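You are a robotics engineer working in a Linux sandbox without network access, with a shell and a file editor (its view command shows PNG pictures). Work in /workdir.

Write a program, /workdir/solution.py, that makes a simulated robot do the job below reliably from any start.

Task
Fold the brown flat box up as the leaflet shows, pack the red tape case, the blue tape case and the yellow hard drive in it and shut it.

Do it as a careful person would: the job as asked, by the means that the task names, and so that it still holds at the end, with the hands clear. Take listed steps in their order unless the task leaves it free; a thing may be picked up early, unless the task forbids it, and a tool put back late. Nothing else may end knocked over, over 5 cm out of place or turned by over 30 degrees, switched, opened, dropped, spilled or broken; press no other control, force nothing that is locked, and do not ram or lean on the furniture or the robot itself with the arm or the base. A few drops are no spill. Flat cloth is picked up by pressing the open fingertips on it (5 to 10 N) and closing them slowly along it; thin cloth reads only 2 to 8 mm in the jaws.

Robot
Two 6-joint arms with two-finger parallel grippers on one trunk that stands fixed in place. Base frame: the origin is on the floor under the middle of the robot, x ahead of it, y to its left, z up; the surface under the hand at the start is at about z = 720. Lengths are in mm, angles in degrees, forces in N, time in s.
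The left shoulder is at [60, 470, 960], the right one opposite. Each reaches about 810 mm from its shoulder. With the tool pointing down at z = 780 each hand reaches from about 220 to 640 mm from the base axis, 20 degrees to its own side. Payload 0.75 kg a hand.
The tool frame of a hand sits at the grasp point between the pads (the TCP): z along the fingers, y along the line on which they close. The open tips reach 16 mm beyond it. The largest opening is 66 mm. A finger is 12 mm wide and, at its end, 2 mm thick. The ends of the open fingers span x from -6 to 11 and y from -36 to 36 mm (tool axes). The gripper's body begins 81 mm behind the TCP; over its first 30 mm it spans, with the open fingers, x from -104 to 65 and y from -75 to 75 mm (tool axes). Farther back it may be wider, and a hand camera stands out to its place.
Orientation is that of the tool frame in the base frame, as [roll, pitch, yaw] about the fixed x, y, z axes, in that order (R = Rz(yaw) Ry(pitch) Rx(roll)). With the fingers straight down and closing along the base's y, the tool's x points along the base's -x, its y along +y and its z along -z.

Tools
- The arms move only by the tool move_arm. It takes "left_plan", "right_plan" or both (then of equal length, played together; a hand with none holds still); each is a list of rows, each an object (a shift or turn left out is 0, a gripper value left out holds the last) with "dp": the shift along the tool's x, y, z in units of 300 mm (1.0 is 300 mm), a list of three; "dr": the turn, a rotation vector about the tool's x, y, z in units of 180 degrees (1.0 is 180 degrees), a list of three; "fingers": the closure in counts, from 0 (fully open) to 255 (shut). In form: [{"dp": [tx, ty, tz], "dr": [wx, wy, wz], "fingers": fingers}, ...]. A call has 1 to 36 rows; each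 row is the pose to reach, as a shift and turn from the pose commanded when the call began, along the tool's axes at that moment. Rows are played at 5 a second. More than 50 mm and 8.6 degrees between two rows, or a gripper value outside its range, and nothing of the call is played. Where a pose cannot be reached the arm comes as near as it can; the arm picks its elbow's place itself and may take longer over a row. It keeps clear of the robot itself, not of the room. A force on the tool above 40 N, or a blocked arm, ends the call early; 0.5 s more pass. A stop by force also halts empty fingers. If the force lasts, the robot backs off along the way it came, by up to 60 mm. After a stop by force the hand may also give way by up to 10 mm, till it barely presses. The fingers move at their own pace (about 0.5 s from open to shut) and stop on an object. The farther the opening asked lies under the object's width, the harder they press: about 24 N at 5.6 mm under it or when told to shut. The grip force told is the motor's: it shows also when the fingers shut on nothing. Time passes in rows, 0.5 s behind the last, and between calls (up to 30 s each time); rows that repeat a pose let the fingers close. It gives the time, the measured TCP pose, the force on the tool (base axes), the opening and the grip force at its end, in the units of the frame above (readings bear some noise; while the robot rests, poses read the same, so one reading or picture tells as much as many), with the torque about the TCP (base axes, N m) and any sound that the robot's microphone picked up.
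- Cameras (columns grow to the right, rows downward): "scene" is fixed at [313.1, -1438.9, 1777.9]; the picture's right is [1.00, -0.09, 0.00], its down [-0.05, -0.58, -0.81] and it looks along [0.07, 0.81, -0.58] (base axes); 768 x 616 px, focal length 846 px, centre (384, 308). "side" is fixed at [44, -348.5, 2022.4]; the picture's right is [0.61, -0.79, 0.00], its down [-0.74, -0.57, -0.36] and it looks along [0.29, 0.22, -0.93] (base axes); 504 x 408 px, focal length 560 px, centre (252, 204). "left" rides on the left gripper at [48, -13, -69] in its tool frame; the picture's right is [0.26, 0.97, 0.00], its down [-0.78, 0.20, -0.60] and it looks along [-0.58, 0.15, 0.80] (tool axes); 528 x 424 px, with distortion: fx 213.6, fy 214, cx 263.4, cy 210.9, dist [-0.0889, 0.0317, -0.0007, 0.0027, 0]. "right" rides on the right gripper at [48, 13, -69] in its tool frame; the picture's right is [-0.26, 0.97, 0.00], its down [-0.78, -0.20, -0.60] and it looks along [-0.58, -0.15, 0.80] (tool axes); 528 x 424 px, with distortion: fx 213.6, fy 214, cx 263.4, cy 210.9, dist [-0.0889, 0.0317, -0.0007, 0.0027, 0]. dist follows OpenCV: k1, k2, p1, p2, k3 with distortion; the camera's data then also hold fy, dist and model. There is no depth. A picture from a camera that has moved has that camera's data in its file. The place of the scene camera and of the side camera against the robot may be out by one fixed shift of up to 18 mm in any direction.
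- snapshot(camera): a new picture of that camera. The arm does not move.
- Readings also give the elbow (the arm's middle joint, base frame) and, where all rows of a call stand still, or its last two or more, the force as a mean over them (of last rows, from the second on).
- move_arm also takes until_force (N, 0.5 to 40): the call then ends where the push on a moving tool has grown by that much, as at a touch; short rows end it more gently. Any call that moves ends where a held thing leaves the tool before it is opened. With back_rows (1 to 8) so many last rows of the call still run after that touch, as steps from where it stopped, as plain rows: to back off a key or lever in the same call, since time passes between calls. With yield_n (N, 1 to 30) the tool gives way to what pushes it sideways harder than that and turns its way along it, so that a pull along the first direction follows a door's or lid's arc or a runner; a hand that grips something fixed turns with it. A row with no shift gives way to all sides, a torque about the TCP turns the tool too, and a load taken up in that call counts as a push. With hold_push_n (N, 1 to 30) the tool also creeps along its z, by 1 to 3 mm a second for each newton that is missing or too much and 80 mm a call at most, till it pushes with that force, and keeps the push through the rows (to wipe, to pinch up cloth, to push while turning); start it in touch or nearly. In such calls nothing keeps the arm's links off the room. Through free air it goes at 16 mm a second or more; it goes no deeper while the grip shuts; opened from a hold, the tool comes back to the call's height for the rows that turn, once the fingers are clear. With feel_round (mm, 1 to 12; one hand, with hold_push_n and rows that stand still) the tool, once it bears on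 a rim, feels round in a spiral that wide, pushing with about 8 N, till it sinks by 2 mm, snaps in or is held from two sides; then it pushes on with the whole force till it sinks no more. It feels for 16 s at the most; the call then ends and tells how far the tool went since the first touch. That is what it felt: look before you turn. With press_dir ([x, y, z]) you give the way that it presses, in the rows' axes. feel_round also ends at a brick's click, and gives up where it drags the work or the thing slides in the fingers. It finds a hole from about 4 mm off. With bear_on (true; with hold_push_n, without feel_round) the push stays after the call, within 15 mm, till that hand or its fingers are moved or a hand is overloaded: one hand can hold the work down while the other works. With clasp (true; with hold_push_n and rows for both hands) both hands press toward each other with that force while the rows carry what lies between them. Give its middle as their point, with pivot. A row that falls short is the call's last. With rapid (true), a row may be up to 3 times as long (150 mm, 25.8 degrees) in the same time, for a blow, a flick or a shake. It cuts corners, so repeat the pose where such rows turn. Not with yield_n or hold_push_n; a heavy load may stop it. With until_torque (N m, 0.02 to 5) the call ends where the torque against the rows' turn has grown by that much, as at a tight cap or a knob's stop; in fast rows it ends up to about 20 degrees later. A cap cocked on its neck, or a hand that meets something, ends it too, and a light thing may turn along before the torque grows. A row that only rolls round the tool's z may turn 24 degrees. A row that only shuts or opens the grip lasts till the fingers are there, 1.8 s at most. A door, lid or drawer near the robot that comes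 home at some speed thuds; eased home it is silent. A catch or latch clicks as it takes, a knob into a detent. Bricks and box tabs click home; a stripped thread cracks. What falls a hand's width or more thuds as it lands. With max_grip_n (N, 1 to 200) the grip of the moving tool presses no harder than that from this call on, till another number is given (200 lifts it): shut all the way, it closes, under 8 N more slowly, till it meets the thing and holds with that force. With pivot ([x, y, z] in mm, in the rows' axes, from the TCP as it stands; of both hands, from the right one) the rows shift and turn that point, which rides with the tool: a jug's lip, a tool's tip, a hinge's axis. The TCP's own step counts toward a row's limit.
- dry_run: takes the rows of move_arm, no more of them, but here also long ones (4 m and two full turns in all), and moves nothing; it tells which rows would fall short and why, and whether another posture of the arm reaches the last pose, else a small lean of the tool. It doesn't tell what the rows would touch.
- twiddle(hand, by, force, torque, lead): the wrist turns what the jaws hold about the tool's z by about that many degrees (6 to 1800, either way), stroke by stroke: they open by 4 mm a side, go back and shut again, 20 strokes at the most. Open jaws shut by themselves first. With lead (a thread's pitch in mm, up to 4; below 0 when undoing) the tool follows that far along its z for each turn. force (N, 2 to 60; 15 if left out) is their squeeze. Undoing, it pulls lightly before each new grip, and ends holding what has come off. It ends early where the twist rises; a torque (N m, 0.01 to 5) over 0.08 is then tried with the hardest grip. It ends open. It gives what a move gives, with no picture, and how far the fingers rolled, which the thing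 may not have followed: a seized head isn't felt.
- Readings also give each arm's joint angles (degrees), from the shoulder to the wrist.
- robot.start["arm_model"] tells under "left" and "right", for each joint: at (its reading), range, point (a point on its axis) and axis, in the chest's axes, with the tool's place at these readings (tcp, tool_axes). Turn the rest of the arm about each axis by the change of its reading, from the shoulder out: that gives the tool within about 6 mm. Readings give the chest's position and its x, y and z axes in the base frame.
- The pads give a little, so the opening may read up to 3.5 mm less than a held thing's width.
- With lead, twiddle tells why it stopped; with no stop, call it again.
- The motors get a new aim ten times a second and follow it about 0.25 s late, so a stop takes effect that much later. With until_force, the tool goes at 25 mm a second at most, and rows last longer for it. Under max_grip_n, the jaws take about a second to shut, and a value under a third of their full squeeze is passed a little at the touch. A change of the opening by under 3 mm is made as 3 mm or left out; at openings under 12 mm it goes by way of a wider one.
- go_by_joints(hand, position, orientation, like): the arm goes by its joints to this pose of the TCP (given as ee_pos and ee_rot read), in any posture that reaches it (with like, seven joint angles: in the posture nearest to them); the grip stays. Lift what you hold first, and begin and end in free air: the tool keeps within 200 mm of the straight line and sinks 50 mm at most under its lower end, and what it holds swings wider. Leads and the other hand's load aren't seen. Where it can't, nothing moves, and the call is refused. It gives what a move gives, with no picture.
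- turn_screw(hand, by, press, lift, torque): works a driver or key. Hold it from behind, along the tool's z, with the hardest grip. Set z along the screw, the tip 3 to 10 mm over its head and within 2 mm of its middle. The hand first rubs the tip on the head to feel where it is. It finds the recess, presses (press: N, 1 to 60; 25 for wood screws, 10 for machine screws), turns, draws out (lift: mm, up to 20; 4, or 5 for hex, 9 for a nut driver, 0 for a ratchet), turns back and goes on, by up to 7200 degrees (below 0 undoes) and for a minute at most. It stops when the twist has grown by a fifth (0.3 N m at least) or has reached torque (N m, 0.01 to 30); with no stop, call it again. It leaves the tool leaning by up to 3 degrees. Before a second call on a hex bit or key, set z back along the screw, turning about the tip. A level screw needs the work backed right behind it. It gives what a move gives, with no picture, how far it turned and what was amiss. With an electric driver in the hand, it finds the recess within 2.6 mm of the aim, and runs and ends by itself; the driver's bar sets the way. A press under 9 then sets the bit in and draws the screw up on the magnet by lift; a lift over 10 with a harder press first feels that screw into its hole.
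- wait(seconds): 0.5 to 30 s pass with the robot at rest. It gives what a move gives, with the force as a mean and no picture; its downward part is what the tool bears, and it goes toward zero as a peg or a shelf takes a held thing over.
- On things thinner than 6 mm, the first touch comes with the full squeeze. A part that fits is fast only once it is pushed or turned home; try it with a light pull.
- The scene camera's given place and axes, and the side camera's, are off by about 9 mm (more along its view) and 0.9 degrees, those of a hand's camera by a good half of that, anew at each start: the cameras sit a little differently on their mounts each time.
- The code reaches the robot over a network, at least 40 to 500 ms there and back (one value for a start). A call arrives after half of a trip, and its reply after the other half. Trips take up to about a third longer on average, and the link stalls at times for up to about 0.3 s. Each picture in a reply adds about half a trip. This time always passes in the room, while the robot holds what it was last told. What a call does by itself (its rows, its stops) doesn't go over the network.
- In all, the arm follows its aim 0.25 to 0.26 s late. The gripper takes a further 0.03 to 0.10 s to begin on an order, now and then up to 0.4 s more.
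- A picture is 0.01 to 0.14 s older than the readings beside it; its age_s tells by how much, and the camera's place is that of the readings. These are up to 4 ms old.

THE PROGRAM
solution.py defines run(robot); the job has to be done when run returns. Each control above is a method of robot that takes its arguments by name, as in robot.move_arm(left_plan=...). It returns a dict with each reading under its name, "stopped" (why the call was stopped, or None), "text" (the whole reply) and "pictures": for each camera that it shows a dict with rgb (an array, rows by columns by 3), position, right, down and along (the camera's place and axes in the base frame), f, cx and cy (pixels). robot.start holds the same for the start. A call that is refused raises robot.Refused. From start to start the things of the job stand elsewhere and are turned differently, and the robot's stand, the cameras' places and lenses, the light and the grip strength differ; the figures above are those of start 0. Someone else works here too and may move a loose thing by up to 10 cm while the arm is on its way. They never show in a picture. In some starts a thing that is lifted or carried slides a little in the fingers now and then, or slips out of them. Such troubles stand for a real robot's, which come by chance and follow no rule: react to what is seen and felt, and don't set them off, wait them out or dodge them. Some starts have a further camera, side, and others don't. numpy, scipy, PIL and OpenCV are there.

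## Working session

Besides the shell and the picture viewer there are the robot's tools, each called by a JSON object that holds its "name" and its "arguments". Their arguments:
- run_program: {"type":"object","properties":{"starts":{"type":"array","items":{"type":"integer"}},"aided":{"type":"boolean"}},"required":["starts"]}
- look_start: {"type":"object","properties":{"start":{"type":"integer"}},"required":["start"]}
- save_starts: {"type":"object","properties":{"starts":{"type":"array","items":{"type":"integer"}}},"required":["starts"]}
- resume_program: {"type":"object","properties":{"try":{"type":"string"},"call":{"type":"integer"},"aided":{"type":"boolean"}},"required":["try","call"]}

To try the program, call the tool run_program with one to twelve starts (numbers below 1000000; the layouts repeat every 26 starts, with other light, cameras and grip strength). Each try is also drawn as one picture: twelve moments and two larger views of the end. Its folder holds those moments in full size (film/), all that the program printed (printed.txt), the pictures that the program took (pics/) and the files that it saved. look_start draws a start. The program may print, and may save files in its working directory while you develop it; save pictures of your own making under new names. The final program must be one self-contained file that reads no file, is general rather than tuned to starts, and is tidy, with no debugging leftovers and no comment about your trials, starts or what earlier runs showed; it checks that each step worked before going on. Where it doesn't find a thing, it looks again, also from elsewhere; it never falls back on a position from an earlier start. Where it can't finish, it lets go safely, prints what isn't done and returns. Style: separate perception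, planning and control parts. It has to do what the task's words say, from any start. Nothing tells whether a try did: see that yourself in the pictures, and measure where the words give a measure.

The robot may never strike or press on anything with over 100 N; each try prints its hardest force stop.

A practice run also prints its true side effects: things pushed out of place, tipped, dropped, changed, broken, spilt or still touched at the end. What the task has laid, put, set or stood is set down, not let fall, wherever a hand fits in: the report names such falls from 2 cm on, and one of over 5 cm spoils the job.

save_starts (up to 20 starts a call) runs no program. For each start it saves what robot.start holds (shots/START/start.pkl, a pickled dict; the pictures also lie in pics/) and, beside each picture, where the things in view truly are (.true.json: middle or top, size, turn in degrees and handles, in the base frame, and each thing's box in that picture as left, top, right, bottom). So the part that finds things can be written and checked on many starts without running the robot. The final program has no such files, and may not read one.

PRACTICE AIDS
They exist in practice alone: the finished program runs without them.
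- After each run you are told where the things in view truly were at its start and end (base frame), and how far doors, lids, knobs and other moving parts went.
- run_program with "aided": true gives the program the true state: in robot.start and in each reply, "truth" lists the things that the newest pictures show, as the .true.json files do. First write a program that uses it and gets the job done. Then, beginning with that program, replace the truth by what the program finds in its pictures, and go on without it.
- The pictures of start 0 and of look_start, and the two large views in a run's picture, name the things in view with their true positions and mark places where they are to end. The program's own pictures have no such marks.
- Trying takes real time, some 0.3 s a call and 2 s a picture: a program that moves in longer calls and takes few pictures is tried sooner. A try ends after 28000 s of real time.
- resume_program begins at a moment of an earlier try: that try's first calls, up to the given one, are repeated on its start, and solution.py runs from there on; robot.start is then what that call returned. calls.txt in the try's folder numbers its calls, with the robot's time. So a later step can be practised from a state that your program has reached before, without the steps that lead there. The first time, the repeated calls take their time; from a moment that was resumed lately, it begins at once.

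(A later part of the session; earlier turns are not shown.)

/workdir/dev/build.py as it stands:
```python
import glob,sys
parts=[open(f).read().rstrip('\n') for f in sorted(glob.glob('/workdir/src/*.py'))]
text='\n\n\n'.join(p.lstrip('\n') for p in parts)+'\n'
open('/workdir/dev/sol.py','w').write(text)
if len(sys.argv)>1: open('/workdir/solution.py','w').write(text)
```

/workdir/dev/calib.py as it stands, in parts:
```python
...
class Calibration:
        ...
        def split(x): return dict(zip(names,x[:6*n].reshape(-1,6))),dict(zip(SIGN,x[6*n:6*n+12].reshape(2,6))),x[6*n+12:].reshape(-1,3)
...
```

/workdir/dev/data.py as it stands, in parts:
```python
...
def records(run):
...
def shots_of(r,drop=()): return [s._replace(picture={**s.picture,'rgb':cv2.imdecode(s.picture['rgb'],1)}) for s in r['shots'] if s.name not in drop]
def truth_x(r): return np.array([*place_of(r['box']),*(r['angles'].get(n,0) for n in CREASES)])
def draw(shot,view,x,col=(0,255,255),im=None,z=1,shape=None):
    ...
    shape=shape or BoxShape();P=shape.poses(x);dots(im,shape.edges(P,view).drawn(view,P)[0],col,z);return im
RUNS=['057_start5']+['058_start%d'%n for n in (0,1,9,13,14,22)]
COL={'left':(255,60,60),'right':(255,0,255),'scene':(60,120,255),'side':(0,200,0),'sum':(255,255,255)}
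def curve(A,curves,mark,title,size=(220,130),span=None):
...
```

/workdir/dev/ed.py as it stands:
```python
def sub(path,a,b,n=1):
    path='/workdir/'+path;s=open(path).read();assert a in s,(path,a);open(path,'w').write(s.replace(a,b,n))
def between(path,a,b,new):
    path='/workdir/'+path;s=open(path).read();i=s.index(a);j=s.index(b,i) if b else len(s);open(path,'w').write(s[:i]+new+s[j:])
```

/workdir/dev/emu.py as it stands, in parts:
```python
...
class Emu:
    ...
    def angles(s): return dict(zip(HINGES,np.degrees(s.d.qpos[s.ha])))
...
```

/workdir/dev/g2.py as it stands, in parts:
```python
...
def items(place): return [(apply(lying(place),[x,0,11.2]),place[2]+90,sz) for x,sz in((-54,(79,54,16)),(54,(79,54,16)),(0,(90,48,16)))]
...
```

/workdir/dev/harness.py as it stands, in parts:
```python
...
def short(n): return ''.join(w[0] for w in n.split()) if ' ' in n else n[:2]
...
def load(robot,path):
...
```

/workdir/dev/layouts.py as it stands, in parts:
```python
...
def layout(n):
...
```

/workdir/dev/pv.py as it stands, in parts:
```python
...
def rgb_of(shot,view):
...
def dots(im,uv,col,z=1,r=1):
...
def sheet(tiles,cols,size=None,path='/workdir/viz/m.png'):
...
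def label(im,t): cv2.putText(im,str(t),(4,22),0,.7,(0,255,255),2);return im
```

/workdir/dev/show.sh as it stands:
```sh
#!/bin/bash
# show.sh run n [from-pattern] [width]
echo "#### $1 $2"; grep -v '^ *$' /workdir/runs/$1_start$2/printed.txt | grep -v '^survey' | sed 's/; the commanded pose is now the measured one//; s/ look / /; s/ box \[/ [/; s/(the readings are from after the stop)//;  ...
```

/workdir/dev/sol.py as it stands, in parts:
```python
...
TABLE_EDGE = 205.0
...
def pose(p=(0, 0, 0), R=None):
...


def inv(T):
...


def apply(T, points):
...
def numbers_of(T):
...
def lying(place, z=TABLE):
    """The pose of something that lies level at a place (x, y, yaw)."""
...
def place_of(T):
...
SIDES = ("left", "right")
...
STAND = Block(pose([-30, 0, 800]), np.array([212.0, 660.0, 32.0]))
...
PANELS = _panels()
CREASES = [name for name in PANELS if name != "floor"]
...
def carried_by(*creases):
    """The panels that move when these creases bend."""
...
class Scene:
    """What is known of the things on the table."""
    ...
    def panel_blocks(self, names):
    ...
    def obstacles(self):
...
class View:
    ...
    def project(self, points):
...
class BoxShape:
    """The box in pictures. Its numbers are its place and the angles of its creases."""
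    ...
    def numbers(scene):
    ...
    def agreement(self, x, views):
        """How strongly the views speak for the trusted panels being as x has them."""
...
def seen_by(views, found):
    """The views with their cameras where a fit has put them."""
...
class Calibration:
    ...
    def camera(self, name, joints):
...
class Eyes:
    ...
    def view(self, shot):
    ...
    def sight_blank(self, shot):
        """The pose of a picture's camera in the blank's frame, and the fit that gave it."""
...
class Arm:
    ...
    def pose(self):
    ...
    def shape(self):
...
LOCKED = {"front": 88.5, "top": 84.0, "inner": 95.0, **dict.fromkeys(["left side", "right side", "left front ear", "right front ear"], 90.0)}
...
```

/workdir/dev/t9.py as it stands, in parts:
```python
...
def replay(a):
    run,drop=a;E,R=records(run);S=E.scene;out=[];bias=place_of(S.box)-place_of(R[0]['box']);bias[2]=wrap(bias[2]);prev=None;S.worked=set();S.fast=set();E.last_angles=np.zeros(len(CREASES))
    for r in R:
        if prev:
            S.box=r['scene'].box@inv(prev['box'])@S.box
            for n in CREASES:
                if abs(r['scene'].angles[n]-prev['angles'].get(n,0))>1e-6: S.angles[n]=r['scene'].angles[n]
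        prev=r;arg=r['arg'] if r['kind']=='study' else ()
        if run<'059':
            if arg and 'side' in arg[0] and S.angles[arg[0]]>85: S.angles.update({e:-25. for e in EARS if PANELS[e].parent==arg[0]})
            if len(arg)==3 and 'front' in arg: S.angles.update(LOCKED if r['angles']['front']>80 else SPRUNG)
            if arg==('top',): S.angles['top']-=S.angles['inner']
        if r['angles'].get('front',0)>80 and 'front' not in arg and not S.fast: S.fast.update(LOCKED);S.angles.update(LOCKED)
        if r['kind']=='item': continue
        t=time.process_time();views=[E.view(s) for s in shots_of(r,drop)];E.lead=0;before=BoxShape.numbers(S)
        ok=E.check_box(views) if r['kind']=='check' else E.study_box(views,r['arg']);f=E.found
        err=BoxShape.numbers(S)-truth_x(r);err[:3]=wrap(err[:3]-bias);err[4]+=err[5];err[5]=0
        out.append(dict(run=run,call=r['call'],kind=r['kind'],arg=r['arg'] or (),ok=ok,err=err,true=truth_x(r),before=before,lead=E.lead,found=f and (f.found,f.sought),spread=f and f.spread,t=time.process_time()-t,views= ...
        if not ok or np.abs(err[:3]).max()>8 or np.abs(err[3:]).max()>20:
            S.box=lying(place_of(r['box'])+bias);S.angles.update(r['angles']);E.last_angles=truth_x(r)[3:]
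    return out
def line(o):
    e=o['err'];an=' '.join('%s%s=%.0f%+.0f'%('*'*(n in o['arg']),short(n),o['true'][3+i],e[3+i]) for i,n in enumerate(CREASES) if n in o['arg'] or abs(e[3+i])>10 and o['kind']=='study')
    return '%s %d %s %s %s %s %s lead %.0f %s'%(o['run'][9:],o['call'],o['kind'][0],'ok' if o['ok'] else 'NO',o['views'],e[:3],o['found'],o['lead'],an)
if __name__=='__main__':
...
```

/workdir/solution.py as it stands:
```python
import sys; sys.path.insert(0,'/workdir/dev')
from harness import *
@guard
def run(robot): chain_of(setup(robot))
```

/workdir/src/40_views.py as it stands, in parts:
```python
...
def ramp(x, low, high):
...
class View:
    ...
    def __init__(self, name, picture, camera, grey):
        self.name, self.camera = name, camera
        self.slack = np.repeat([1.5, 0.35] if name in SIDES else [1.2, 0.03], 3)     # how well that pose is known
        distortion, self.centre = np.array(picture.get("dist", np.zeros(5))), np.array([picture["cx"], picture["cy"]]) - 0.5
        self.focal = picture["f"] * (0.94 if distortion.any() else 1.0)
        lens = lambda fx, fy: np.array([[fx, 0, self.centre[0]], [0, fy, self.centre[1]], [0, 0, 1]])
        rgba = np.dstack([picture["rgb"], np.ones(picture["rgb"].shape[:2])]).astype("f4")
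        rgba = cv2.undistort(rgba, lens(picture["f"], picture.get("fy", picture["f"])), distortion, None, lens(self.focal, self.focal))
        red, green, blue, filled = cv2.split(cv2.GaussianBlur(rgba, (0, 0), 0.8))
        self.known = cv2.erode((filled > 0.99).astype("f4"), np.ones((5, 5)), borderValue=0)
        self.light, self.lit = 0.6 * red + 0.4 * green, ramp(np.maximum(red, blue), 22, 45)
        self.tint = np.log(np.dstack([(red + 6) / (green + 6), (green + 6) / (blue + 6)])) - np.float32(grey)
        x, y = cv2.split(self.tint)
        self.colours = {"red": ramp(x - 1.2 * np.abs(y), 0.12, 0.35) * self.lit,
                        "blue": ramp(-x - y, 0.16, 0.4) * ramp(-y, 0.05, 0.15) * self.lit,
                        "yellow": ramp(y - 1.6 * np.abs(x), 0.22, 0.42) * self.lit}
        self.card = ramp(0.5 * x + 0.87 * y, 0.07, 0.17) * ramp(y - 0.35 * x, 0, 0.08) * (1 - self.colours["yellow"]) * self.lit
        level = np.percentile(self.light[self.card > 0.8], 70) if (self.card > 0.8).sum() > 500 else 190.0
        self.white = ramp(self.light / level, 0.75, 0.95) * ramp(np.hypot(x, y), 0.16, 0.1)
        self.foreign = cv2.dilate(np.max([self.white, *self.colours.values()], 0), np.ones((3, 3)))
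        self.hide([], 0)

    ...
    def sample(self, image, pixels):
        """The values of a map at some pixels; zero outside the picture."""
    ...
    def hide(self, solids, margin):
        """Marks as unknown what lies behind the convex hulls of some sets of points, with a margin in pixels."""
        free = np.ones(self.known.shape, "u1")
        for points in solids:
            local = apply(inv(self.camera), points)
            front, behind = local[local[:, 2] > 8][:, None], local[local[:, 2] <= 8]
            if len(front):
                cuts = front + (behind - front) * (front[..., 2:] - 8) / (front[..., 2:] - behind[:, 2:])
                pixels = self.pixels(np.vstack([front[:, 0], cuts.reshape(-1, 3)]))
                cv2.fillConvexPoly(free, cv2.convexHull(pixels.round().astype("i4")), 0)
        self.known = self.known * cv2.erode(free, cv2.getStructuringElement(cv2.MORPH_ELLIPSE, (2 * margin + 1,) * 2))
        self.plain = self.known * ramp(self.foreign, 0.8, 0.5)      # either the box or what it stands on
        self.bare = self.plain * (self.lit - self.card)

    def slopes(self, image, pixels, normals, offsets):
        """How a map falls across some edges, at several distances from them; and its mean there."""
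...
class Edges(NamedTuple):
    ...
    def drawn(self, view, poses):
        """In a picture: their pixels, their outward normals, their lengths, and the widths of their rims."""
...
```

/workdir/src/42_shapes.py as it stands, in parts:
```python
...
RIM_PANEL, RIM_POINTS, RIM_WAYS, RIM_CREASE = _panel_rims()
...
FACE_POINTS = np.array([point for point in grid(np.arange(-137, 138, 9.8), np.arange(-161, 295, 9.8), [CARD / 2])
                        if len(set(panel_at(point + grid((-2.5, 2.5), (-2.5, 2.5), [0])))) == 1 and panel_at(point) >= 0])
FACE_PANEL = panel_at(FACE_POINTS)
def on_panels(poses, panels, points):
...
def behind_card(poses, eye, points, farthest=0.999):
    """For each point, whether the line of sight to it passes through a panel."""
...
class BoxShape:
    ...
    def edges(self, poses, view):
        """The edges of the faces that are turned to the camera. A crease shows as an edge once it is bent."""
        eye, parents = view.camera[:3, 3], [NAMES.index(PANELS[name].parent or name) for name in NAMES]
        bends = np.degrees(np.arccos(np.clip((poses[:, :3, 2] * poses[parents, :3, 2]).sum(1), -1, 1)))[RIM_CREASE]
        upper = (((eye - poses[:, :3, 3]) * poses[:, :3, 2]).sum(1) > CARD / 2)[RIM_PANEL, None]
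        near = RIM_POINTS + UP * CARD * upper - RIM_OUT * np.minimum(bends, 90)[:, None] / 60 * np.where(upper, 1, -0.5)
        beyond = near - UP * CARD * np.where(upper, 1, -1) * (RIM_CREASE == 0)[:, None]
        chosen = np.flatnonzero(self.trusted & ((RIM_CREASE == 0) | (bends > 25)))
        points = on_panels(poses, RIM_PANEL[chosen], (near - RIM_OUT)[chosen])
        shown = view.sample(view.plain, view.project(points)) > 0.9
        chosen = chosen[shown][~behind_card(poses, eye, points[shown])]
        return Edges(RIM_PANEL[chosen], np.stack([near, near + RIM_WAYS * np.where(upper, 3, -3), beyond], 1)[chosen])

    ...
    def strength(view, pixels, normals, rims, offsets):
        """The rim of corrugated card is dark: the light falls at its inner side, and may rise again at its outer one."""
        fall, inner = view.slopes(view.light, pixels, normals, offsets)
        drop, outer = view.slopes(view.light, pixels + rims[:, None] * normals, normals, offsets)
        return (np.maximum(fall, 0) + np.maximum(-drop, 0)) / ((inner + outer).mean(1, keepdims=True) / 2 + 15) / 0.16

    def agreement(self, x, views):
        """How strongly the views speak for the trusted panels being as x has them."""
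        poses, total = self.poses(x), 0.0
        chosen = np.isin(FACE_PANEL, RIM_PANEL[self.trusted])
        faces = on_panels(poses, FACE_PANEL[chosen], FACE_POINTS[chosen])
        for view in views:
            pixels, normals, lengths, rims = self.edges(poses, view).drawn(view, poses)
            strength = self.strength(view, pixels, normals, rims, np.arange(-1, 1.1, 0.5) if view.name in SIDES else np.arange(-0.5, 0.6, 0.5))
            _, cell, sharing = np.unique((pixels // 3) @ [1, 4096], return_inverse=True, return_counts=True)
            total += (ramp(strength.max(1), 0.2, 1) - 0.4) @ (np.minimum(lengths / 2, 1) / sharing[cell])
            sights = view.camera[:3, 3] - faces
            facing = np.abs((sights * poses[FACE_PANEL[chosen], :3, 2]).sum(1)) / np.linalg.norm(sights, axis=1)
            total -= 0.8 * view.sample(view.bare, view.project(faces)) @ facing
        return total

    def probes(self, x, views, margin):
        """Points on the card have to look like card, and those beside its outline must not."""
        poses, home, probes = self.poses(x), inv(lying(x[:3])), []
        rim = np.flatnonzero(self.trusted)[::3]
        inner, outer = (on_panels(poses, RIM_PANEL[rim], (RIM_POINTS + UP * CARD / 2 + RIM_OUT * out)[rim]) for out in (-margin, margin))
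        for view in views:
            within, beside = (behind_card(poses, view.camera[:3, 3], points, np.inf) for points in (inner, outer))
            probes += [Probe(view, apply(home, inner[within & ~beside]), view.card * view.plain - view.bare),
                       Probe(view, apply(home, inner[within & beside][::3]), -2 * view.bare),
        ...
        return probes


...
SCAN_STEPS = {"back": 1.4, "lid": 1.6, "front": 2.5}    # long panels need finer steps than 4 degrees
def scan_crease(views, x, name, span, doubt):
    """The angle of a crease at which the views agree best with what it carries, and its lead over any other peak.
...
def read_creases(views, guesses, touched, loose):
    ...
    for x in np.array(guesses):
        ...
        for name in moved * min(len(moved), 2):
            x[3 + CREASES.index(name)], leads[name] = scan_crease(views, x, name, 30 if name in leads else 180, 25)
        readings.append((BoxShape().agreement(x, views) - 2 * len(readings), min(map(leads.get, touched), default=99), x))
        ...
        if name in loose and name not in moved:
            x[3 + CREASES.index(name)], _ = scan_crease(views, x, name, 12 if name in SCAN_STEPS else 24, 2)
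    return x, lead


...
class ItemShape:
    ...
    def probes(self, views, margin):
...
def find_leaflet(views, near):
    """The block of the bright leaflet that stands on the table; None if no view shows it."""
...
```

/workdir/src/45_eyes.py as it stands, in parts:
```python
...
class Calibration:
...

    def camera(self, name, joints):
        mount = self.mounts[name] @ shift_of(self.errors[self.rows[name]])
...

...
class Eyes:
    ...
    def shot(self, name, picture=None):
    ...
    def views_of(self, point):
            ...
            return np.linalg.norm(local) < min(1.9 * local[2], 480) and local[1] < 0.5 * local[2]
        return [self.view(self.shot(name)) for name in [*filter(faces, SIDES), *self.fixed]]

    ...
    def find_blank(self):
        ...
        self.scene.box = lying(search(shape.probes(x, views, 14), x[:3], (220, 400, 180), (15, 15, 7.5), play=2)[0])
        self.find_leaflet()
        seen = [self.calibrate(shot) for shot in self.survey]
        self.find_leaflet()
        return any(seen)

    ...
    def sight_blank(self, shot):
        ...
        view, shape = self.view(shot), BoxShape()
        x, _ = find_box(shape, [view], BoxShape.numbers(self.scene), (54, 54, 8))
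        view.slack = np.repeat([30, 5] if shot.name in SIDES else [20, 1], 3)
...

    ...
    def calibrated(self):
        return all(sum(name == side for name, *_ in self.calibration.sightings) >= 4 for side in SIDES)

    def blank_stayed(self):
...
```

```bash
cd /workdir; for s in 3 7 6; do dev/show.sh 059 $s | cut -c1-130 | sed 's/ *$//' | tr '\n' '|' | sed 's/saved s[0-9] at call//g; s/== done/\n==/g'; echo; done
```

```text
#### 059 3|box err [-2.9  2.2  0.2] items [-4.5  2.2  1.5 -0. ] [-4.6  1.8  0.7  0.4] [-3.4  2.5 -1.1  0.6]|
== round cpu 22  36 t 58.1|56 t98 *rs=18|73 t121 *rs=11(40)|91 t142 *rs=17(44)|109 t165 *rs=44|125 t194 *rs=90 rfe=-40 rbe=-41|145 t225 *ls=20|162 t248 *ls=45|180 t280 *ls=91(95) lfe=-45 lbe=-46|
== fold the sides up cpu 7  180 t 279.6|196 t308|217 t338 *rbe=77|229 t358 *lbe=75|250 t392 *rfe=72 ls=83|262 t411 *lfe=71|
== turn the ears in cpu 17  263 t 414.7|280 t435|298 t464 *to=8|319 t497 *to=15|335 t519 *to=25   [ 404.  -97. -153.]|351 t539 *to=36(41)|365 t558 *to=42(46)|383 t589 *to=67(73)|399 t620|419 t646 *fr=25 *to=60|TEXT 427 stopped in row 22 (left hand): the held thing left the tool|442 t684 *fr=52 *to=106 rs=87 rfe=71(87) ls=85(90) lfe=70(87)   [ 408.  -48. -169.]|459 t710 *fr=29 *to=110   [ 429. -123. -169.]|478 t746|506 t786 *fr=89 *to=171 rfe=77(90) lfe=82(90)   [ 414.  -78. -172.]|
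== lock the front wall cpu 34  506 t 786.1|527 t820 fr=89(50) to=179(120) *rw=2(19)  DOUBT|531 t825 fr=89(50) to=179(120) *rw=19|TEXT 538 stopped in row 20 (right hand): the held thing left the tool|547 t857 fr=89(50) to=179(120) *rw=91|566 t885 fr=89(50) to=179(120) *lw=18|584 t918 fr=89(50) to=179(120) *lw=92|602 t946 fr=89(50) to=179(120) *tu=20|615 t964 fr=89(50) to=179(120) *tu=54|
== bend the lid's flaps cpu 5  615 t 963.9|631 t988 fr=89(49) to=179(120)|651 t1013 fr=89(46) to=179(124) *rbe=86|677 t1041 fr=89(35) to=179(128) *lbe=90|
== square the back ears cpu 9  677 t 1041.1|699 t1071 fr=89(33) to=179(128) *ba=32 *li=3|
== raise the back wall cpu 3  700 t 1077.2|705 item red [ -97 -393   13   54]|725 item red [ 52   4   2 -90]|729 item blu [-165 -343   13   54]  ERR[ 7. -3.  1.  1.]|749 item blu [-54   3   8  89]  ERR[-4.  0.  5. -2.]|754 item blu [-54   1   2  90]  ERR[-4. -2. -1. -1.]|757 item blu [-54   1   2  90]  ERR[-4. -2. -1. -1.]|768 check False ERR[-4. -3.  1.] moved 0|779 item blu [-50   2   2  90]|795 item red [ 65   3   2 -90]|799 item blu [-59   3   1  89]|804 item yel [-233 -292    9   54]|825 item yel [ 4  4  6 90]|
== pack the box cpu 4  825 t 1222.8|turn 160.3378925184746|short -4.324973596924145|863 t1306 fr=89(38) to=179(118) *ba=94(87) *li=86(93) *tu=82(77) rw=91(135) ERR[ 1. -5.  0.]|
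== shut the box cpu 3  863 t 1305.5|FINISHED [422, -85] -165.0 fr=38 to=65 in=54 ba=87 li=93 tu=77 rs=89 rfe=85 rbe=89 rw=135 ls=89 lfe=85 lbe=89 lw=95|
#### 059 7|box err [-1.3 -5.2 -0.9] items [ 2.5 -5.3  1.7 -0.5] [ 3.1 -4.   1.  -0.4] [ 3.3 -2.3 -0.7 -1.7]|
== round cpu 22  36 t 59.2|52 t97 *rs=18|66 t116 *rs=42|84 t136|99 t167 *rs=91 rfe=-42 rbe=-38|115 t186|134 t216 *ls=19|151 t241 *ls=41|169 t273 *ls=99(94) lfe=-39 lbe=-42|
== fold the sides up cpu 7  169 t 273.4|185 t299|206 t330 *rbe=77|218 t351 ls=92(86) *lbe=64(79)  DOUBT|225 t360 *lbe=77|244 t392 *rfe=72|265 t428 *lfe=72|
== turn the ears in cpu 16  266 t 432.4|283 t454 lbe=79|304 t488 *to=11|322 t515 *to=25|338 t539 *to=35|355 t564 *to=51|374 t600 *to=77(72)|392 t628 to=68(72)|412 t655 *fr=21 *to=72(67) lfe=72(85) lbe=78(66)|TEXT 420 stopped in row 22 (left hand): the held thing left the tool|TEXT 427 heard: click, click|435 t693 *fr=89 *to=143(179) rfe=81(90) lbe=78(66)  DOUBT [ 383.  -65. -180.]|442 t702 *fr=89 *to=179 lbe=64|
== lock the front wall cpu 18  442 t 702.5|459 t726|476 t754 *rw=18  DOUBT|480 t758 *rw=19|497 t791 *rw=91(96)|516 t821 *lw=18|532 t854 *lw=94|548 t882 *tu=22 lw=102(96)|564 t904 *tu=52|
== bend the lid's flaps cpu 6  564 t 904.0|586 t931 *rbe=86|609 t961 *lbe=87(93)|
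== square the back ears cpu 2  609 t 961.4|632 t995 *ba=35 *li=-1 lbe=95|
== raise the back wall cpu 3  633 t 1001.4|638 item red [-103 -249   14   65]|656 item red [ 48   6   1 -90]|660 item blu [ -27 -285   12   65]|679 item blu [-56   7   5 -89]  ERR[-10.   2.   2.  -1.]|684 item blu [-52   4   2 -90]  ERR[-6. -1. -1. -2.]|694 check True  moved 8|704 item blu [-51   3   1  90]|723 item red [64  5  1 89]|727 item blu [-63   4   2  89]|732 item yel [  71 -317   12   67]|750 item yel [-1  5  3 90]|
== pack the box cpu 4  750 t 1143.4|turn 157.42076389199772|short -5.240004964445404|782 t1225 *ba=87 *li=95 *tu=61(84) lbe=76(89)|
== shut the box cpu 3  782 t 1225.1|FINISHED [393, -60] -172.0 fr=89 to=85 in=94 ba=87 li=95 tu=84 rs=90 rfe=90 rbe=89 rw=90 ls=90 lfe=90 lbe=89 lw=95|
#### 059 6|box err [5.  5.3 0.7] items [2.1 5.3 1.  0.9] [1.2 4.  0.7 0.9] [0.9 2.8 0.3 0.8]|
== round cpu 22  36 t 57.8|55 t97 *rs=18|69 t116 *rs=17(44)|83 t135 *rs=20(46)|99 t154 *rs=25(52)|112 t171 *rs=50 rfe=-19(0)|127 t201 *rs=91(95) rfe=-43 rbe=-38(-42)|143 t219|161 t246 *ls=19|176 t266 *ls=40|194 t298 *ls=98(93) lfe=-36 lbe=-37|
== fold the sides up cpu 9  194 t 298.4|210 t326|233 t357 *rbe=70(74)|246 t377 ls=90(85) *lbe=74|267 t411 *rfe=71|285 t444|303 t471 *lfe=71|
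== turn the ears in cpu 28  304 t 475.5|326 t509 *to=6|346 t540 *to=17|360 t559 *to=27|376 t579 *to=23(38)|391 t598 *to=25(40)|404 t616 *to=28(45)|417 t633 *to=37(47)|433 t653 *to=28(50)|449 t673 *to=27(50)|STOPPED in lock the front wall : could not fold the top up|saved stop at call 449 t 673.3|
```

```bash
cd /workdir/dev; export OMP_NUM_THREADS=1 OPENBLAS_NUM_THREADS=1; cat > t12.py <<'E'
"""score curves by view: t12.py run/start:call:crease ..."""
from data import *
tiles=[];cache={}
for a in sys.argv[1:]:
    run,call,cr=a.split(':');run=run.replace('/','_start');E,R=cache.setdefault(run,records(run));r=[r for r in R if r['call']==int(call)][0];shots=shots_of(r);views=[E.view(s) for s in shots]
    n=[n for n in CREASES if short(n)==cr][0];i=3+CREASES.index(n);x=truth_x(r);x[:3]=place_of(r.get('after',r['scene']).box)
    f=fit(BoxShape([m for m in NAMES if m not in carried_by(n)]),views,x,np.r_[5,5,1,[.1]*len(CREASES)],(8,4,2));views=seen_by(views,f);x=f.x
    A=np.arange(-64 if n in EARS else -4,128,2.);sh=BoxShape(carried_by(n));C={v.name:np.array([sh.agreement(np.where(np.arange(len(x))==i,t,x),[v]) for t in A]) for v in views};C['sum']=sum(C.values())
    tiles.append(curve(A,C,x[i],a,(380,300)))
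    for s,v in sorted(zip(shots,views),key=lambda p:(p[0].name not in SIDES,-np.ptp(C[p[0].name])))[:3]+[(None,None)]*(3-len(views)):
        if s is None: tiles.append(tiles[-1]*0);continue
        S=Scene(lying(x[:3]),dict(zip(CREASES,x[3:])));p=np.mean([b.pose[:3,3] for b in S.panel_blocks(carried_by(n))],0);c=v.project(p);h=(130 if n not in EARS else 70)*v.focal/np.linalg.norm(v.camera[:3,3]-p);z=190/h
        im=cv2.resize(rgb_of(s,v),None,fx=z,fy=z,interpolation=cv2.INTER_CUBIC);draw(s,v,x,im=im,z=z,shape=sh)
        tiles.append(label(cv2.getRectSubPix(im,(380,300),tuple(float(u) for u in c*z)),v.name))
sheet(tiles,4)
E
python3 t12.py 059/6:69:rs 059/3:73:rs 059/1:384:to 059/8:120:rfe && echo ok
```

```text
ok
```

View /workdir/viz/m.png

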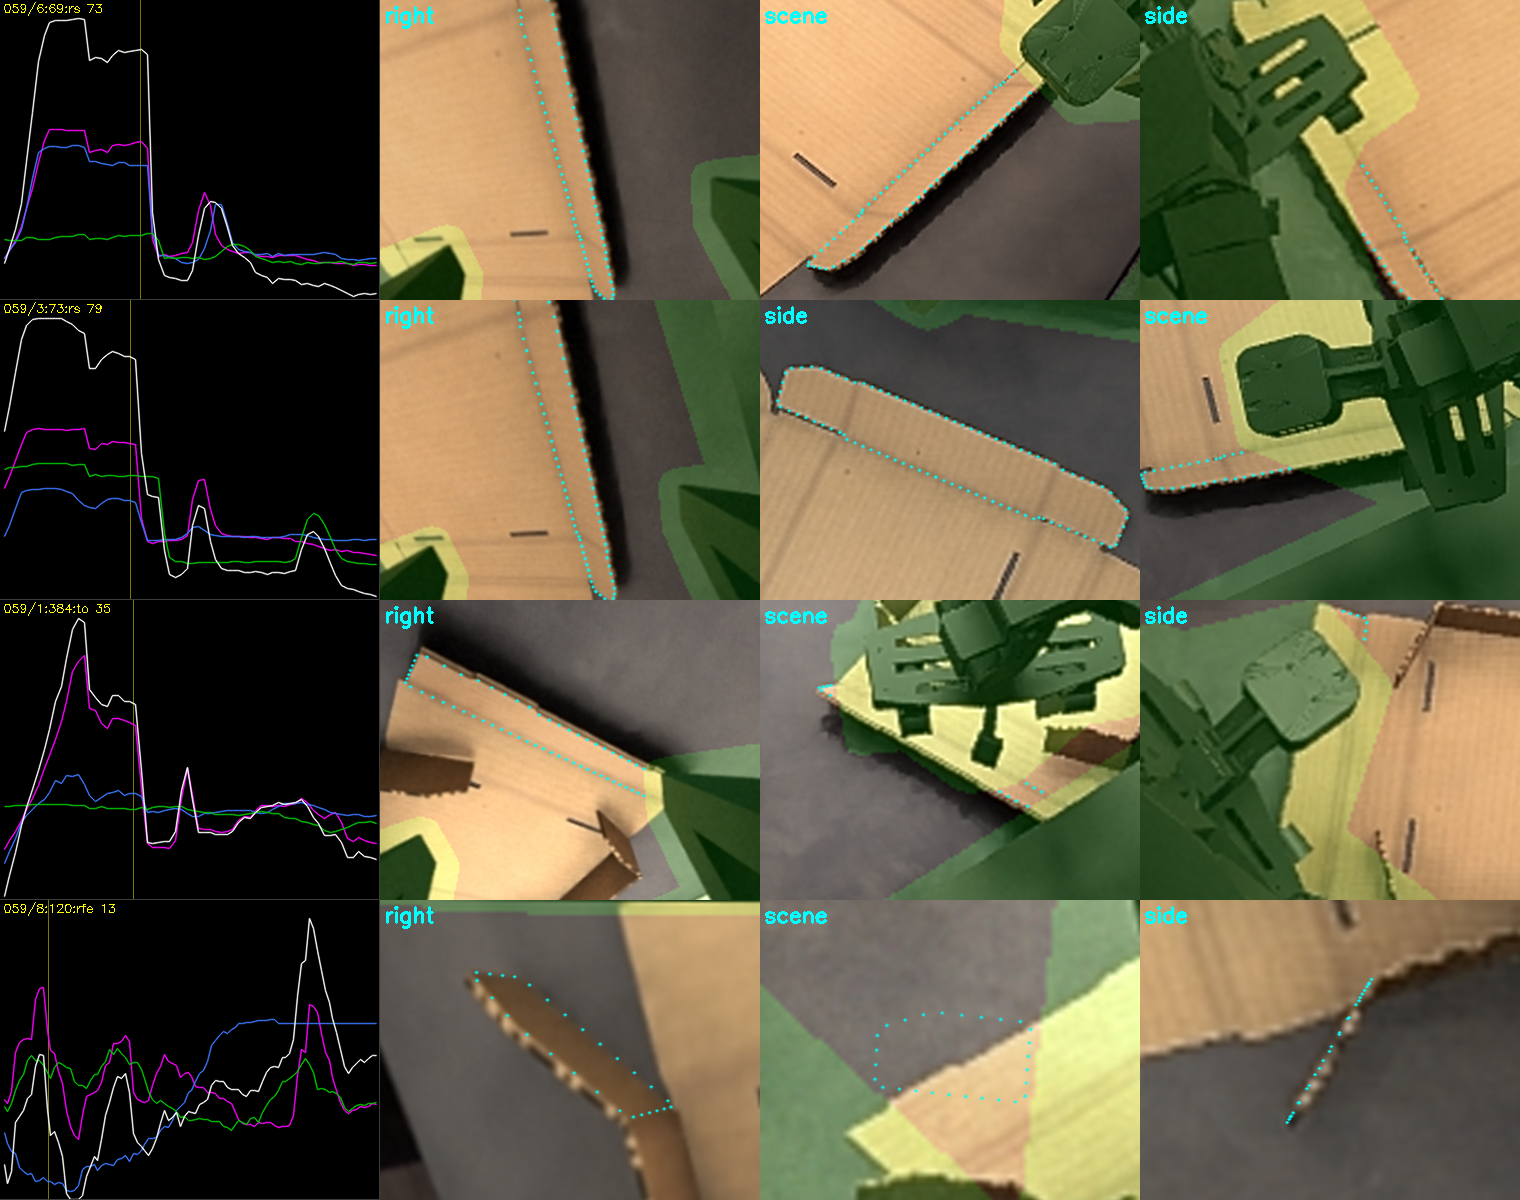

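```bash
cd /workdir/dev; export OMP_NUM_THREADS=1 OPENBLAS_NUM_THREADS=1; cat > t13.py <<'E'
"""full pictures: truth cyan, estimate red: t13.py run/start:call[:cams] ..."""
from data import *
tiles=[];cache={}
for a in sys.argv[1:]:
    run,call,*cams=a.split(':');run=run.replace('/','_start');E,R=cache.setdefault(run,records(run));r=[r for r in R if r['call']==int(call)][0];shots=shots_of(r);views=[E.view(s) for s in shots]
    y=BoxShape.numbers(r['after']);x=truth_x(r);x[:3]=y[:3]
    f=fit(BoxShape(),views,x,np.r_[5,5,1,[.1]*len(CREASES)],(8,4,2));views=seen_by(views,f);x=f.x;y[:3]=x[:3]
    for s,v in zip(shots,views):
        if cams and s.name[:2] not in cams: continue
        p=apply(lying(x[:3]),[0,20,10]);z=1.4 if s.name in SIDES else 300/(210*v.focal/np.linalg.norm(v.camera[:3,3]-p));c=v.centre if s.name in SIDES else v.project(p)
        im=cv2.resize(rgb_of(s,v),None,fx=z,fy=z,interpolation=cv2.INTER_CUBIC);draw(s,v,y,(255,0,0),im=im,z=z);draw(s,v,x,im=im,z=z)
        tiles.append(label(cv2.getRectSubPix(im,(700,560),tuple(float(u) for u in c*z)),a+' '+v.name));print(a,v.name,apply(inv(lying(x[:3])),v.camera[:3,3]).round())
sheet(tiles,2)
E
python3 t13.py 059/6:69:ri:sc 059/8:120:ri:sc && echo ok
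```

```text
059/6:69:ri:sc right [206.  72. 236.]
059/6:69:ri:sc scene [ 419. -489.  871.]
059/8:120:ri:sc right [ -3. -70. 244.]
059/8:120:ri:sc scene [ 958.  832. 1166.]
ok
```

View /workdir/viz/m.png

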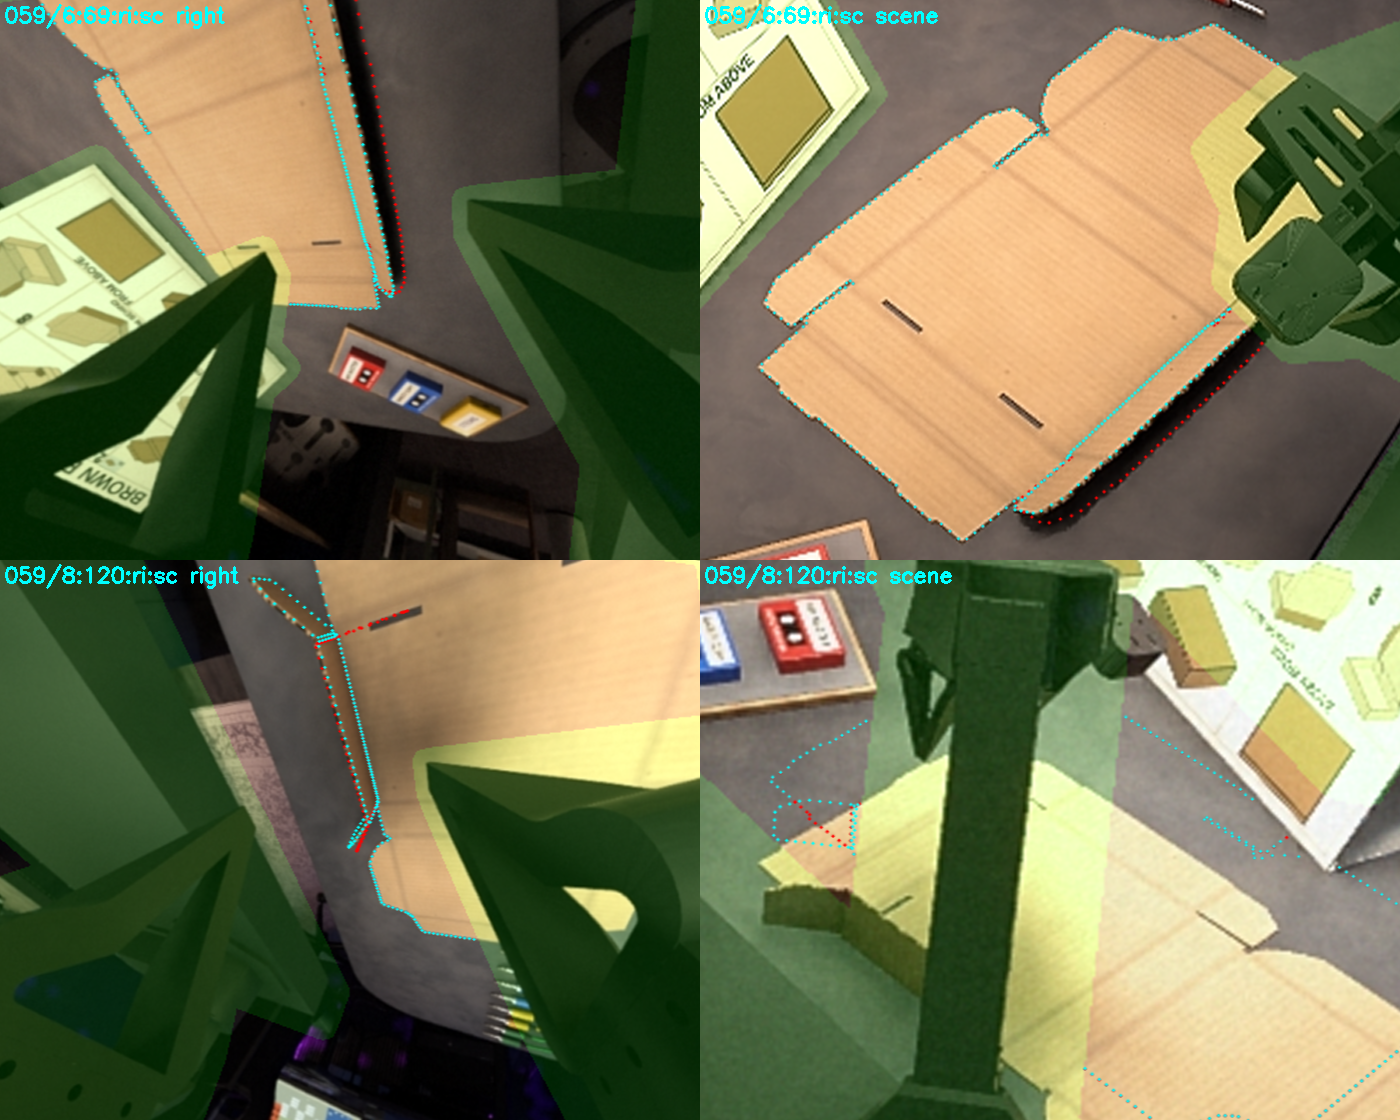

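```bash
cd /workdir/dev; export OMP_NUM_THREADS=1 OPENBLAS_NUM_THREADS=1; grep survey ../runs/059_start8/printed.txt; cat > /tmp/a1.py <<'E'
from data import *
H=pickle.load(open('/workdir/runs/059_start8/s0.pkl','rb'));E=H.eyes;c=E.calibration
print(c.errors,list(c.rows));print(place_of(E.scene.box))
for n,j,seen,w in c.sightings:
    if n not in SIDES: print(n,numbers_of(inv(E.scene.box@seen)@c.camera(n,j)))
t=[]
for s in E.survey:
    if s.name=='scene':
        v=E.view(s);t.append(draw(s,v,BoxShape.numbers(E.scene)));seen,f=E.sight_blank(s);print(f.found,f.sought,numbers_of(inv(E.scene.box@seen)@v.camera))
sheet(t,2)
E
PYTHONPATH=.:$PYTHONPATH python3 /tmp/a1.py
```

```text
survey [0, 8, 7, 3] greys {'sc': array([5., 4.]), 'ri': array([5., 5.]), 'le': array([9., 6.]), 'si': array([4., 4.])} offsets [ 0.3 -0.1  0.2 -1.9  1.6  1. ] [ 0.9  0.1  0.1 -1.  -0.5  0.8]
[[-0.   0.   0.  -0.  -0.   0. ]
 [ 6.2  1.6 -5.3  0.4 -0.6 -0.4]
 [ 1.2 -6.  -3.8  0.4 -0.4 -0.4]
 [-7.8  7.1 -8.1 -0.  -0.3 -0.6]
 [ 0.3 -0.1  0.2 -1.9  1.6  1. ]
 [ 0.9  0.1  0.1 -1.  -0.5  0.8]] ['scene', 'right', 'left', 'side', 'left joints', 'right joints']
[ 448.2 -114.8 -177.7]
side [ 0.9 -1.1 -0.3 -0.1 -0.  -0. ]
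side [ 0.1 -3.6 -0.8 -0.2 -0.   0. ]
side [ 1.4  0.9 -0.8  0.1 -0.1  0. ]
69 127 [-92.7  28.7  -8.4  -1.    2.7   0.5]
43 98 [-105.4   44.2  -42.8    0.1    3.1    2.2]
50 99 [-71.6  38.2 -41.9  -0.3   1.9   1.3]
```

```bash
cd /workdir/dev; export OMP_NUM_THREADS=1 OPENBLAS_NUM_THREADS=1; cat > /tmp/e1.py <<'E'
from ed import *
P='src/40_views.py'
sub(P,'''        self.white = ramp(self.light / level, 0.75, 0.95) * ramp(np.hypot(x, y), 0.16, 0.1)
''','''        self.white = ramp(self.light / level, 0.75, 0.95) * ramp(np.hypot(x, y), 0.16, 0.1)
        self.shade = ramp(self.light / level, 0.4, 0.2)
''')
sub(P,'''        self.bare = self.plain * (self.lit - self.card)
''','''        self.bare = self.plain * (self.lit - self.card)
        self.dull = np.maximum(self.bare, self.plain * self.shade)      # not card that faces the light
''')
P='src/42_shapes.py'
between(P,'    def agreement(','    def probes(self, x','''    def agreement(self, x, views):
        """How strongly the views speak for the trusted panels being as x has them."""
        poses, total = self.poses(x), 0.0
        chosen = np.isin(FACE_PANEL, RIM_PANEL[self.trusted])
        faces, fronts = on_panels(poses, FACE_PANEL[chosen], FACE_POINTS[chosen]), poses[FACE_PANEL[chosen], :3, 2]
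        for view in views:
            edges = self.edges(poses, view)
            pixels, normals, lengths, rims = edges.drawn(view, poses)
            strength = self.strength(view, pixels, normals, rims, np.arange(-1, 1.1, 0.5) if view.name in SIDES else np.arange(-0.5, 0.6, 0.5))
            _, cell, sharing = np.unique((pixels // 3) @ [1, 4096], return_inverse=True, return_counts=True)
            cut = (edges.places[:, 0] != edges.places[:, 2]).any(1)
            total += (ramp(strength.max(1), 0.2, 1) - np.where(cut, 0.4, 0.25)) @ (np.minimum(lengths / 2, 1) / sharing[cell])
            sights, pixels = view.camera[:3, 3] - faces, view.project(faces)
            facing = (sights * fronts).sum(1) / np.linalg.norm(sights, axis=1)
            bright = (np.sign(facing) * fronts[:, 2] > 0.6) & ~behind_card(poses, view.camera[:3, 3], faces)
            total -= 0.8 * np.where(bright, view.sample(view.dull, pixels), view.sample(view.bare, pixels)) @ np.abs(facing)
        return total

''')
sub(P,"((RIM_CREASE == 0) | (bends > 25)))","((RIM_CREASE == 0) | (bends > np.where(upper[:, 0], 55, 25))))")
sub(P,"/ 2 + 15) / 0.16","/ 2 + 35) / 0.135")
sub(P,"leads[name] = scan_crease(views, x, name, 30 if name in leads else 180, 25)","leads[name] = scan_crease(views, x, name, 180 if name in touched and name not in leads else 34, 25)")
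sub(P,"""            x[3 + CREASES.index(name)], _ = scan_crease(views, x, name, 12 if name in SCAN_STEPS else 24, 2)""","""            x[3 + CREASES.index(name)], _ = scan_crease(views, x, name, (12 if name in SCAN_STEPS else 24) if touched else 180, 2)""")
P='src/45_eyes.py'
sub(P,"BoxShape.numbers(self.scene), (54, 54, 8))","BoxShape.numbers(self.scene), (54, 54, 8) if shot.name in SIDES else (135, 135, 8))")
sub(P,'''        return all(sum(name == side for name, *_ in self.calibration.sightings) >= 4 for side in SIDES)
''','''        return all(self.calibration.count(side) >= 4 for side in SIDES)
''')
sub(P,'''    def camera(self, name, joints):''','''    def count(self, camera):
        return sum(name == camera for name, *_ in self.sightings)

    def camera(self, name, joints):''')
sub(P,"for name in [*filter(faces, SIDES), *self.fixed]]","for name in [*filter(faces, SIDES), *filter(self.calibration.count, self.fixed)]]")
sub(P,'''        self.find_leaflet()
        views = [self.view(shot) for shot in self.survey]
        self.scene.bystanders["clutter"]''','''        self.survey = [shot for shot in self.survey if self.calibration.count(shot.name)]
        self.find_leaflet()
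        views = [self.view(shot) for shot in self.survey]
        self.scene.bystanders["clutter"]''')
P='dev/t9.py'
sub(P,"""            S.box=r['scene'].box@inv(prev['box'])@S.box
""","""            S.box=r['scene'].box@inv(prev['after'].box if 'after' in prev else prev['box'])@S.box
""")
sub(P,"-prev['angles'].get(n,0))>1e-6","-(prev['after'].angles if 'after' in prev else prev['angles']).get(n,0))>1e-6")
sub(P,"run=run,call","run=run[:3]+'/'+run[9:],call");sub(P,"o['run'][9:]","o['run']")
sub(P,"if r['angles'].get('front',0)>80 and 'front' not in arg and not S.fast: S.fast.update(LOCKED);S.angles.update(LOCKED)","""if r['angles'].get('front',0)>80 and 'front' not in arg and not S.fast: S.fast.update(LOCKED);S.angles.update(LOCKED)
        if r['angles'].get('tuck',0)>45 and 'tuck' not in arg: S.fast.update(['tuck','left wing','right wing'])
        if arg==('lid','tuck'): S.angles.update(r['angles']);continue""")
sub('dev/data.py',"(0,1,9,13,14,22)]","(0,1,9,13,14,22)]+['059_start%d'%n for n in (1,5,6,7)]")
E
PYTHONPATH=.:$PYTHONPATH python3 /tmp/e1.py; python3 build.py; time python3 t9.py
```

```text
check 362 ok 362 cpu 0.1 pose p50/p95 [0.3 0.3 0.1] [1.  1.2 0.2]
study 300 ok 286 cpu 0.7 pose p50/p95 [0.4 0.3 0.1] [1.1 1.3 0.2]
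fr -0.2+-1.2; to -1.4+-2.6; in 0.0+-0.0; ba -0.6+-3.6; li 0.5+-3.8; tu -1.4+-11.4; rs -1.6+-1.2; rfe 0.9+-1.0; rbe -1.2+-2.0; rw -1.1+-1.5; ls -0.6+-3.4; lfe 0.1+-4.1; lbe -0.5+-2.1; lw -0.8+-1.9; 
057/5 116 s NO riscsi [0.3 0.1 0. ] (608, 739) lead 3 *ls=55-2
057/5 379 s ok lescsi [ 0.1 -0.6 -0.2] (441, 543) lead 42 *fr=30+0 *to=63+2 ls=78+17
057/5 772 s ok leriscsi [-2.7 -0.9  0.3] (839, 1248) lead 16 *ba=87-0 *li=95-1 *tu=82-16
058/0 950 s ok leriscsi [ 0.7 -5.1 -0. ] (678, 1229) lead 5 *ba=88+6 *li=95-8 *tu=84+43 lw=89+13
058/1 208 s ok lescsi [0.  0.1 0.1] (462, 599) lead 3 *lfe=-14+14
058/1 240 s NO lescsi [0.2 0.3 0.1] (432, 571) lead 1 *lfe=-14-3
058/1 277 s NO lescsi [0.2 0.2 0. ] (464, 586) lead 2 *lfe=-14-3
058/9 248 s NO lescsi [-0.6 -0.2  0.1] (326, 371) lead 3 *rfe=53+1
058/9 639 s ok riscsi [ 0.2 -0.4 -0. ] (468, 585) lead 9 *lbe=92-8
058/9 814 s NO lescsi [-0.1  0.3  0. ] (522, 602) lead 1 *ba=86-1 *li=83+0 *tu=90-2
058/9 844 s NO lescsi [ 0.1  0.3 -0. ] (523, 594) lead 0 *ba=86-1 *li=83+0 *tu=90-2
058/9 859 s NO lescsi [-0.   0.3 -0.1] (516, 588) lead 1 *ba=86-1 *li=83+0 *tu=90-2
058/13 186 s NO riscsi [-0.5 -0.6  0.1] (399, 474) lead 2 *lbe=-10+1
058/13 198 s NO riscsi [-0.2 -0.7  0.1] (381, 484) lead 2 *lbe=-9+0
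058/13 209 s NO riscsi [-0.7 -0.7  0.1] (396, 486) lead 2 *lbe=-10-3
058/13 221 s NO riscsi [-0.5 -0.7  0. ] (389, 494) lead 1 *lbe=-10-3
058/22 526 s ok riscsi [ 0.1  3.9 -0.1] (479, 1055) lead 29 *tu=20-11
058/22 769 s ok leriscsi [-2.8  8.6  0.1] (505, 765) lead 15 *ba=86-12 *li=83+12 *tu=90-1
059/1 253 s NO lescsi [-0.2  0.7 -0. ] (496, 605) lead 2 *lfe=69+1
059/5 245 s NO lescsi [-1.1 -0.4  0. ] (432, 568) lead 0 ls=70+27 *lfe=62+35
059/6 99 s ok riscsi [0.  0.  0.1] (533, 635) lead 44 *rs=52-2 rbe=0-31
059/6 112 s ok riscsi [ 0.3 -0.3  0.1] (459, 550) lead 51 *rs=53-2 rfe=0-20
059/7 218 s NO riscsi [0.6 0.1 0.3] (412, 583) lead 1 *lbe=79-15
059/7 782 s ok riscsi [-1.  -0.7 -0. ] (811, 1144) lead 23 *ba=87+0 *li=95-0 *tu=84-23 lbe=89-10
real	2m11.576s
user	4m19.163s
sys	0m0.986s
```

```bash
cd /workdir/dev; export OMP_NUM_THREADS=1 OPENBLAS_NUM_THREADS=1; sed -i 's/180 if name in touched and name not in leads else 34, 25)/180 if name in touched and name not in leads else 34, 25 if name in touched else 8)/' ../src/42_shapes.py; python3 build.py; cat > mp_.py <<'E'
"""top views: mp_.py 4 9 059_start5/stop"""
from pv import *
def top(S,title,n=None):
    z=.42;im=np.full((int(700*z),int(1300*z),3),60,'u1');U=lambda P:np.c_[(550-P[...,1].ravel())*z,(850-P[...,0].ravel())*z]
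    C=S.bystanders['clutter'];ij=np.argwhere(C.room==0)*C.PITCH+C.corner
    for u in U(ij).astype(int):
        if 0<=u[1]<im.shape[0] and 0<=u[0]<im.shape[1]: im[u[1],u[0]]=(200,200,0)
    hull=lambda b,c:cv2.polylines(im,[cv2.convexHull(U(b.corners).astype('i4'))],True,c,1,cv2.LINE_AA)
    hull(STAND,(255,0,0));cv2.line(im,(0,int((850-TABLE_EDGE)*z)),(999,int((850-TABLE_EDGE)*z)),(0,0,255))
    for k,b in S.obstacles().items():
        if k!='clutter': hull(b,(255,255,255))
    for b in S.panel_blocks(PANELS): hull(b,(255,160,80))
    if n is not None:
        for k,t in layout(n).items():
            if 'plug' in k: dots(im,U(np.array([t['centre']])),(255,0,255),r=2)
    return label(im,title)
if __name__=='__main__':
    T=[]
    for a in sys.argv[1:]:
        S=pickle.load(open('/tmp/stop%s.pkl'%a,'rb')) if a.isdigit() else pickle.load(open('/workdir/runs/%s.pkl'%a,'rb')).scene
        T.append(top(S,a,int(a if a.isdigit() else a.split('start')[1].split('/')[0])%26))
    sheet(T,3)
E
python3 mp_.py 4 9 13 19 059_start5/stop 058_start14/s1 058_start9/s0 059_start1/s0 059_start3/s0 && echo ok
```

```text
ok
```

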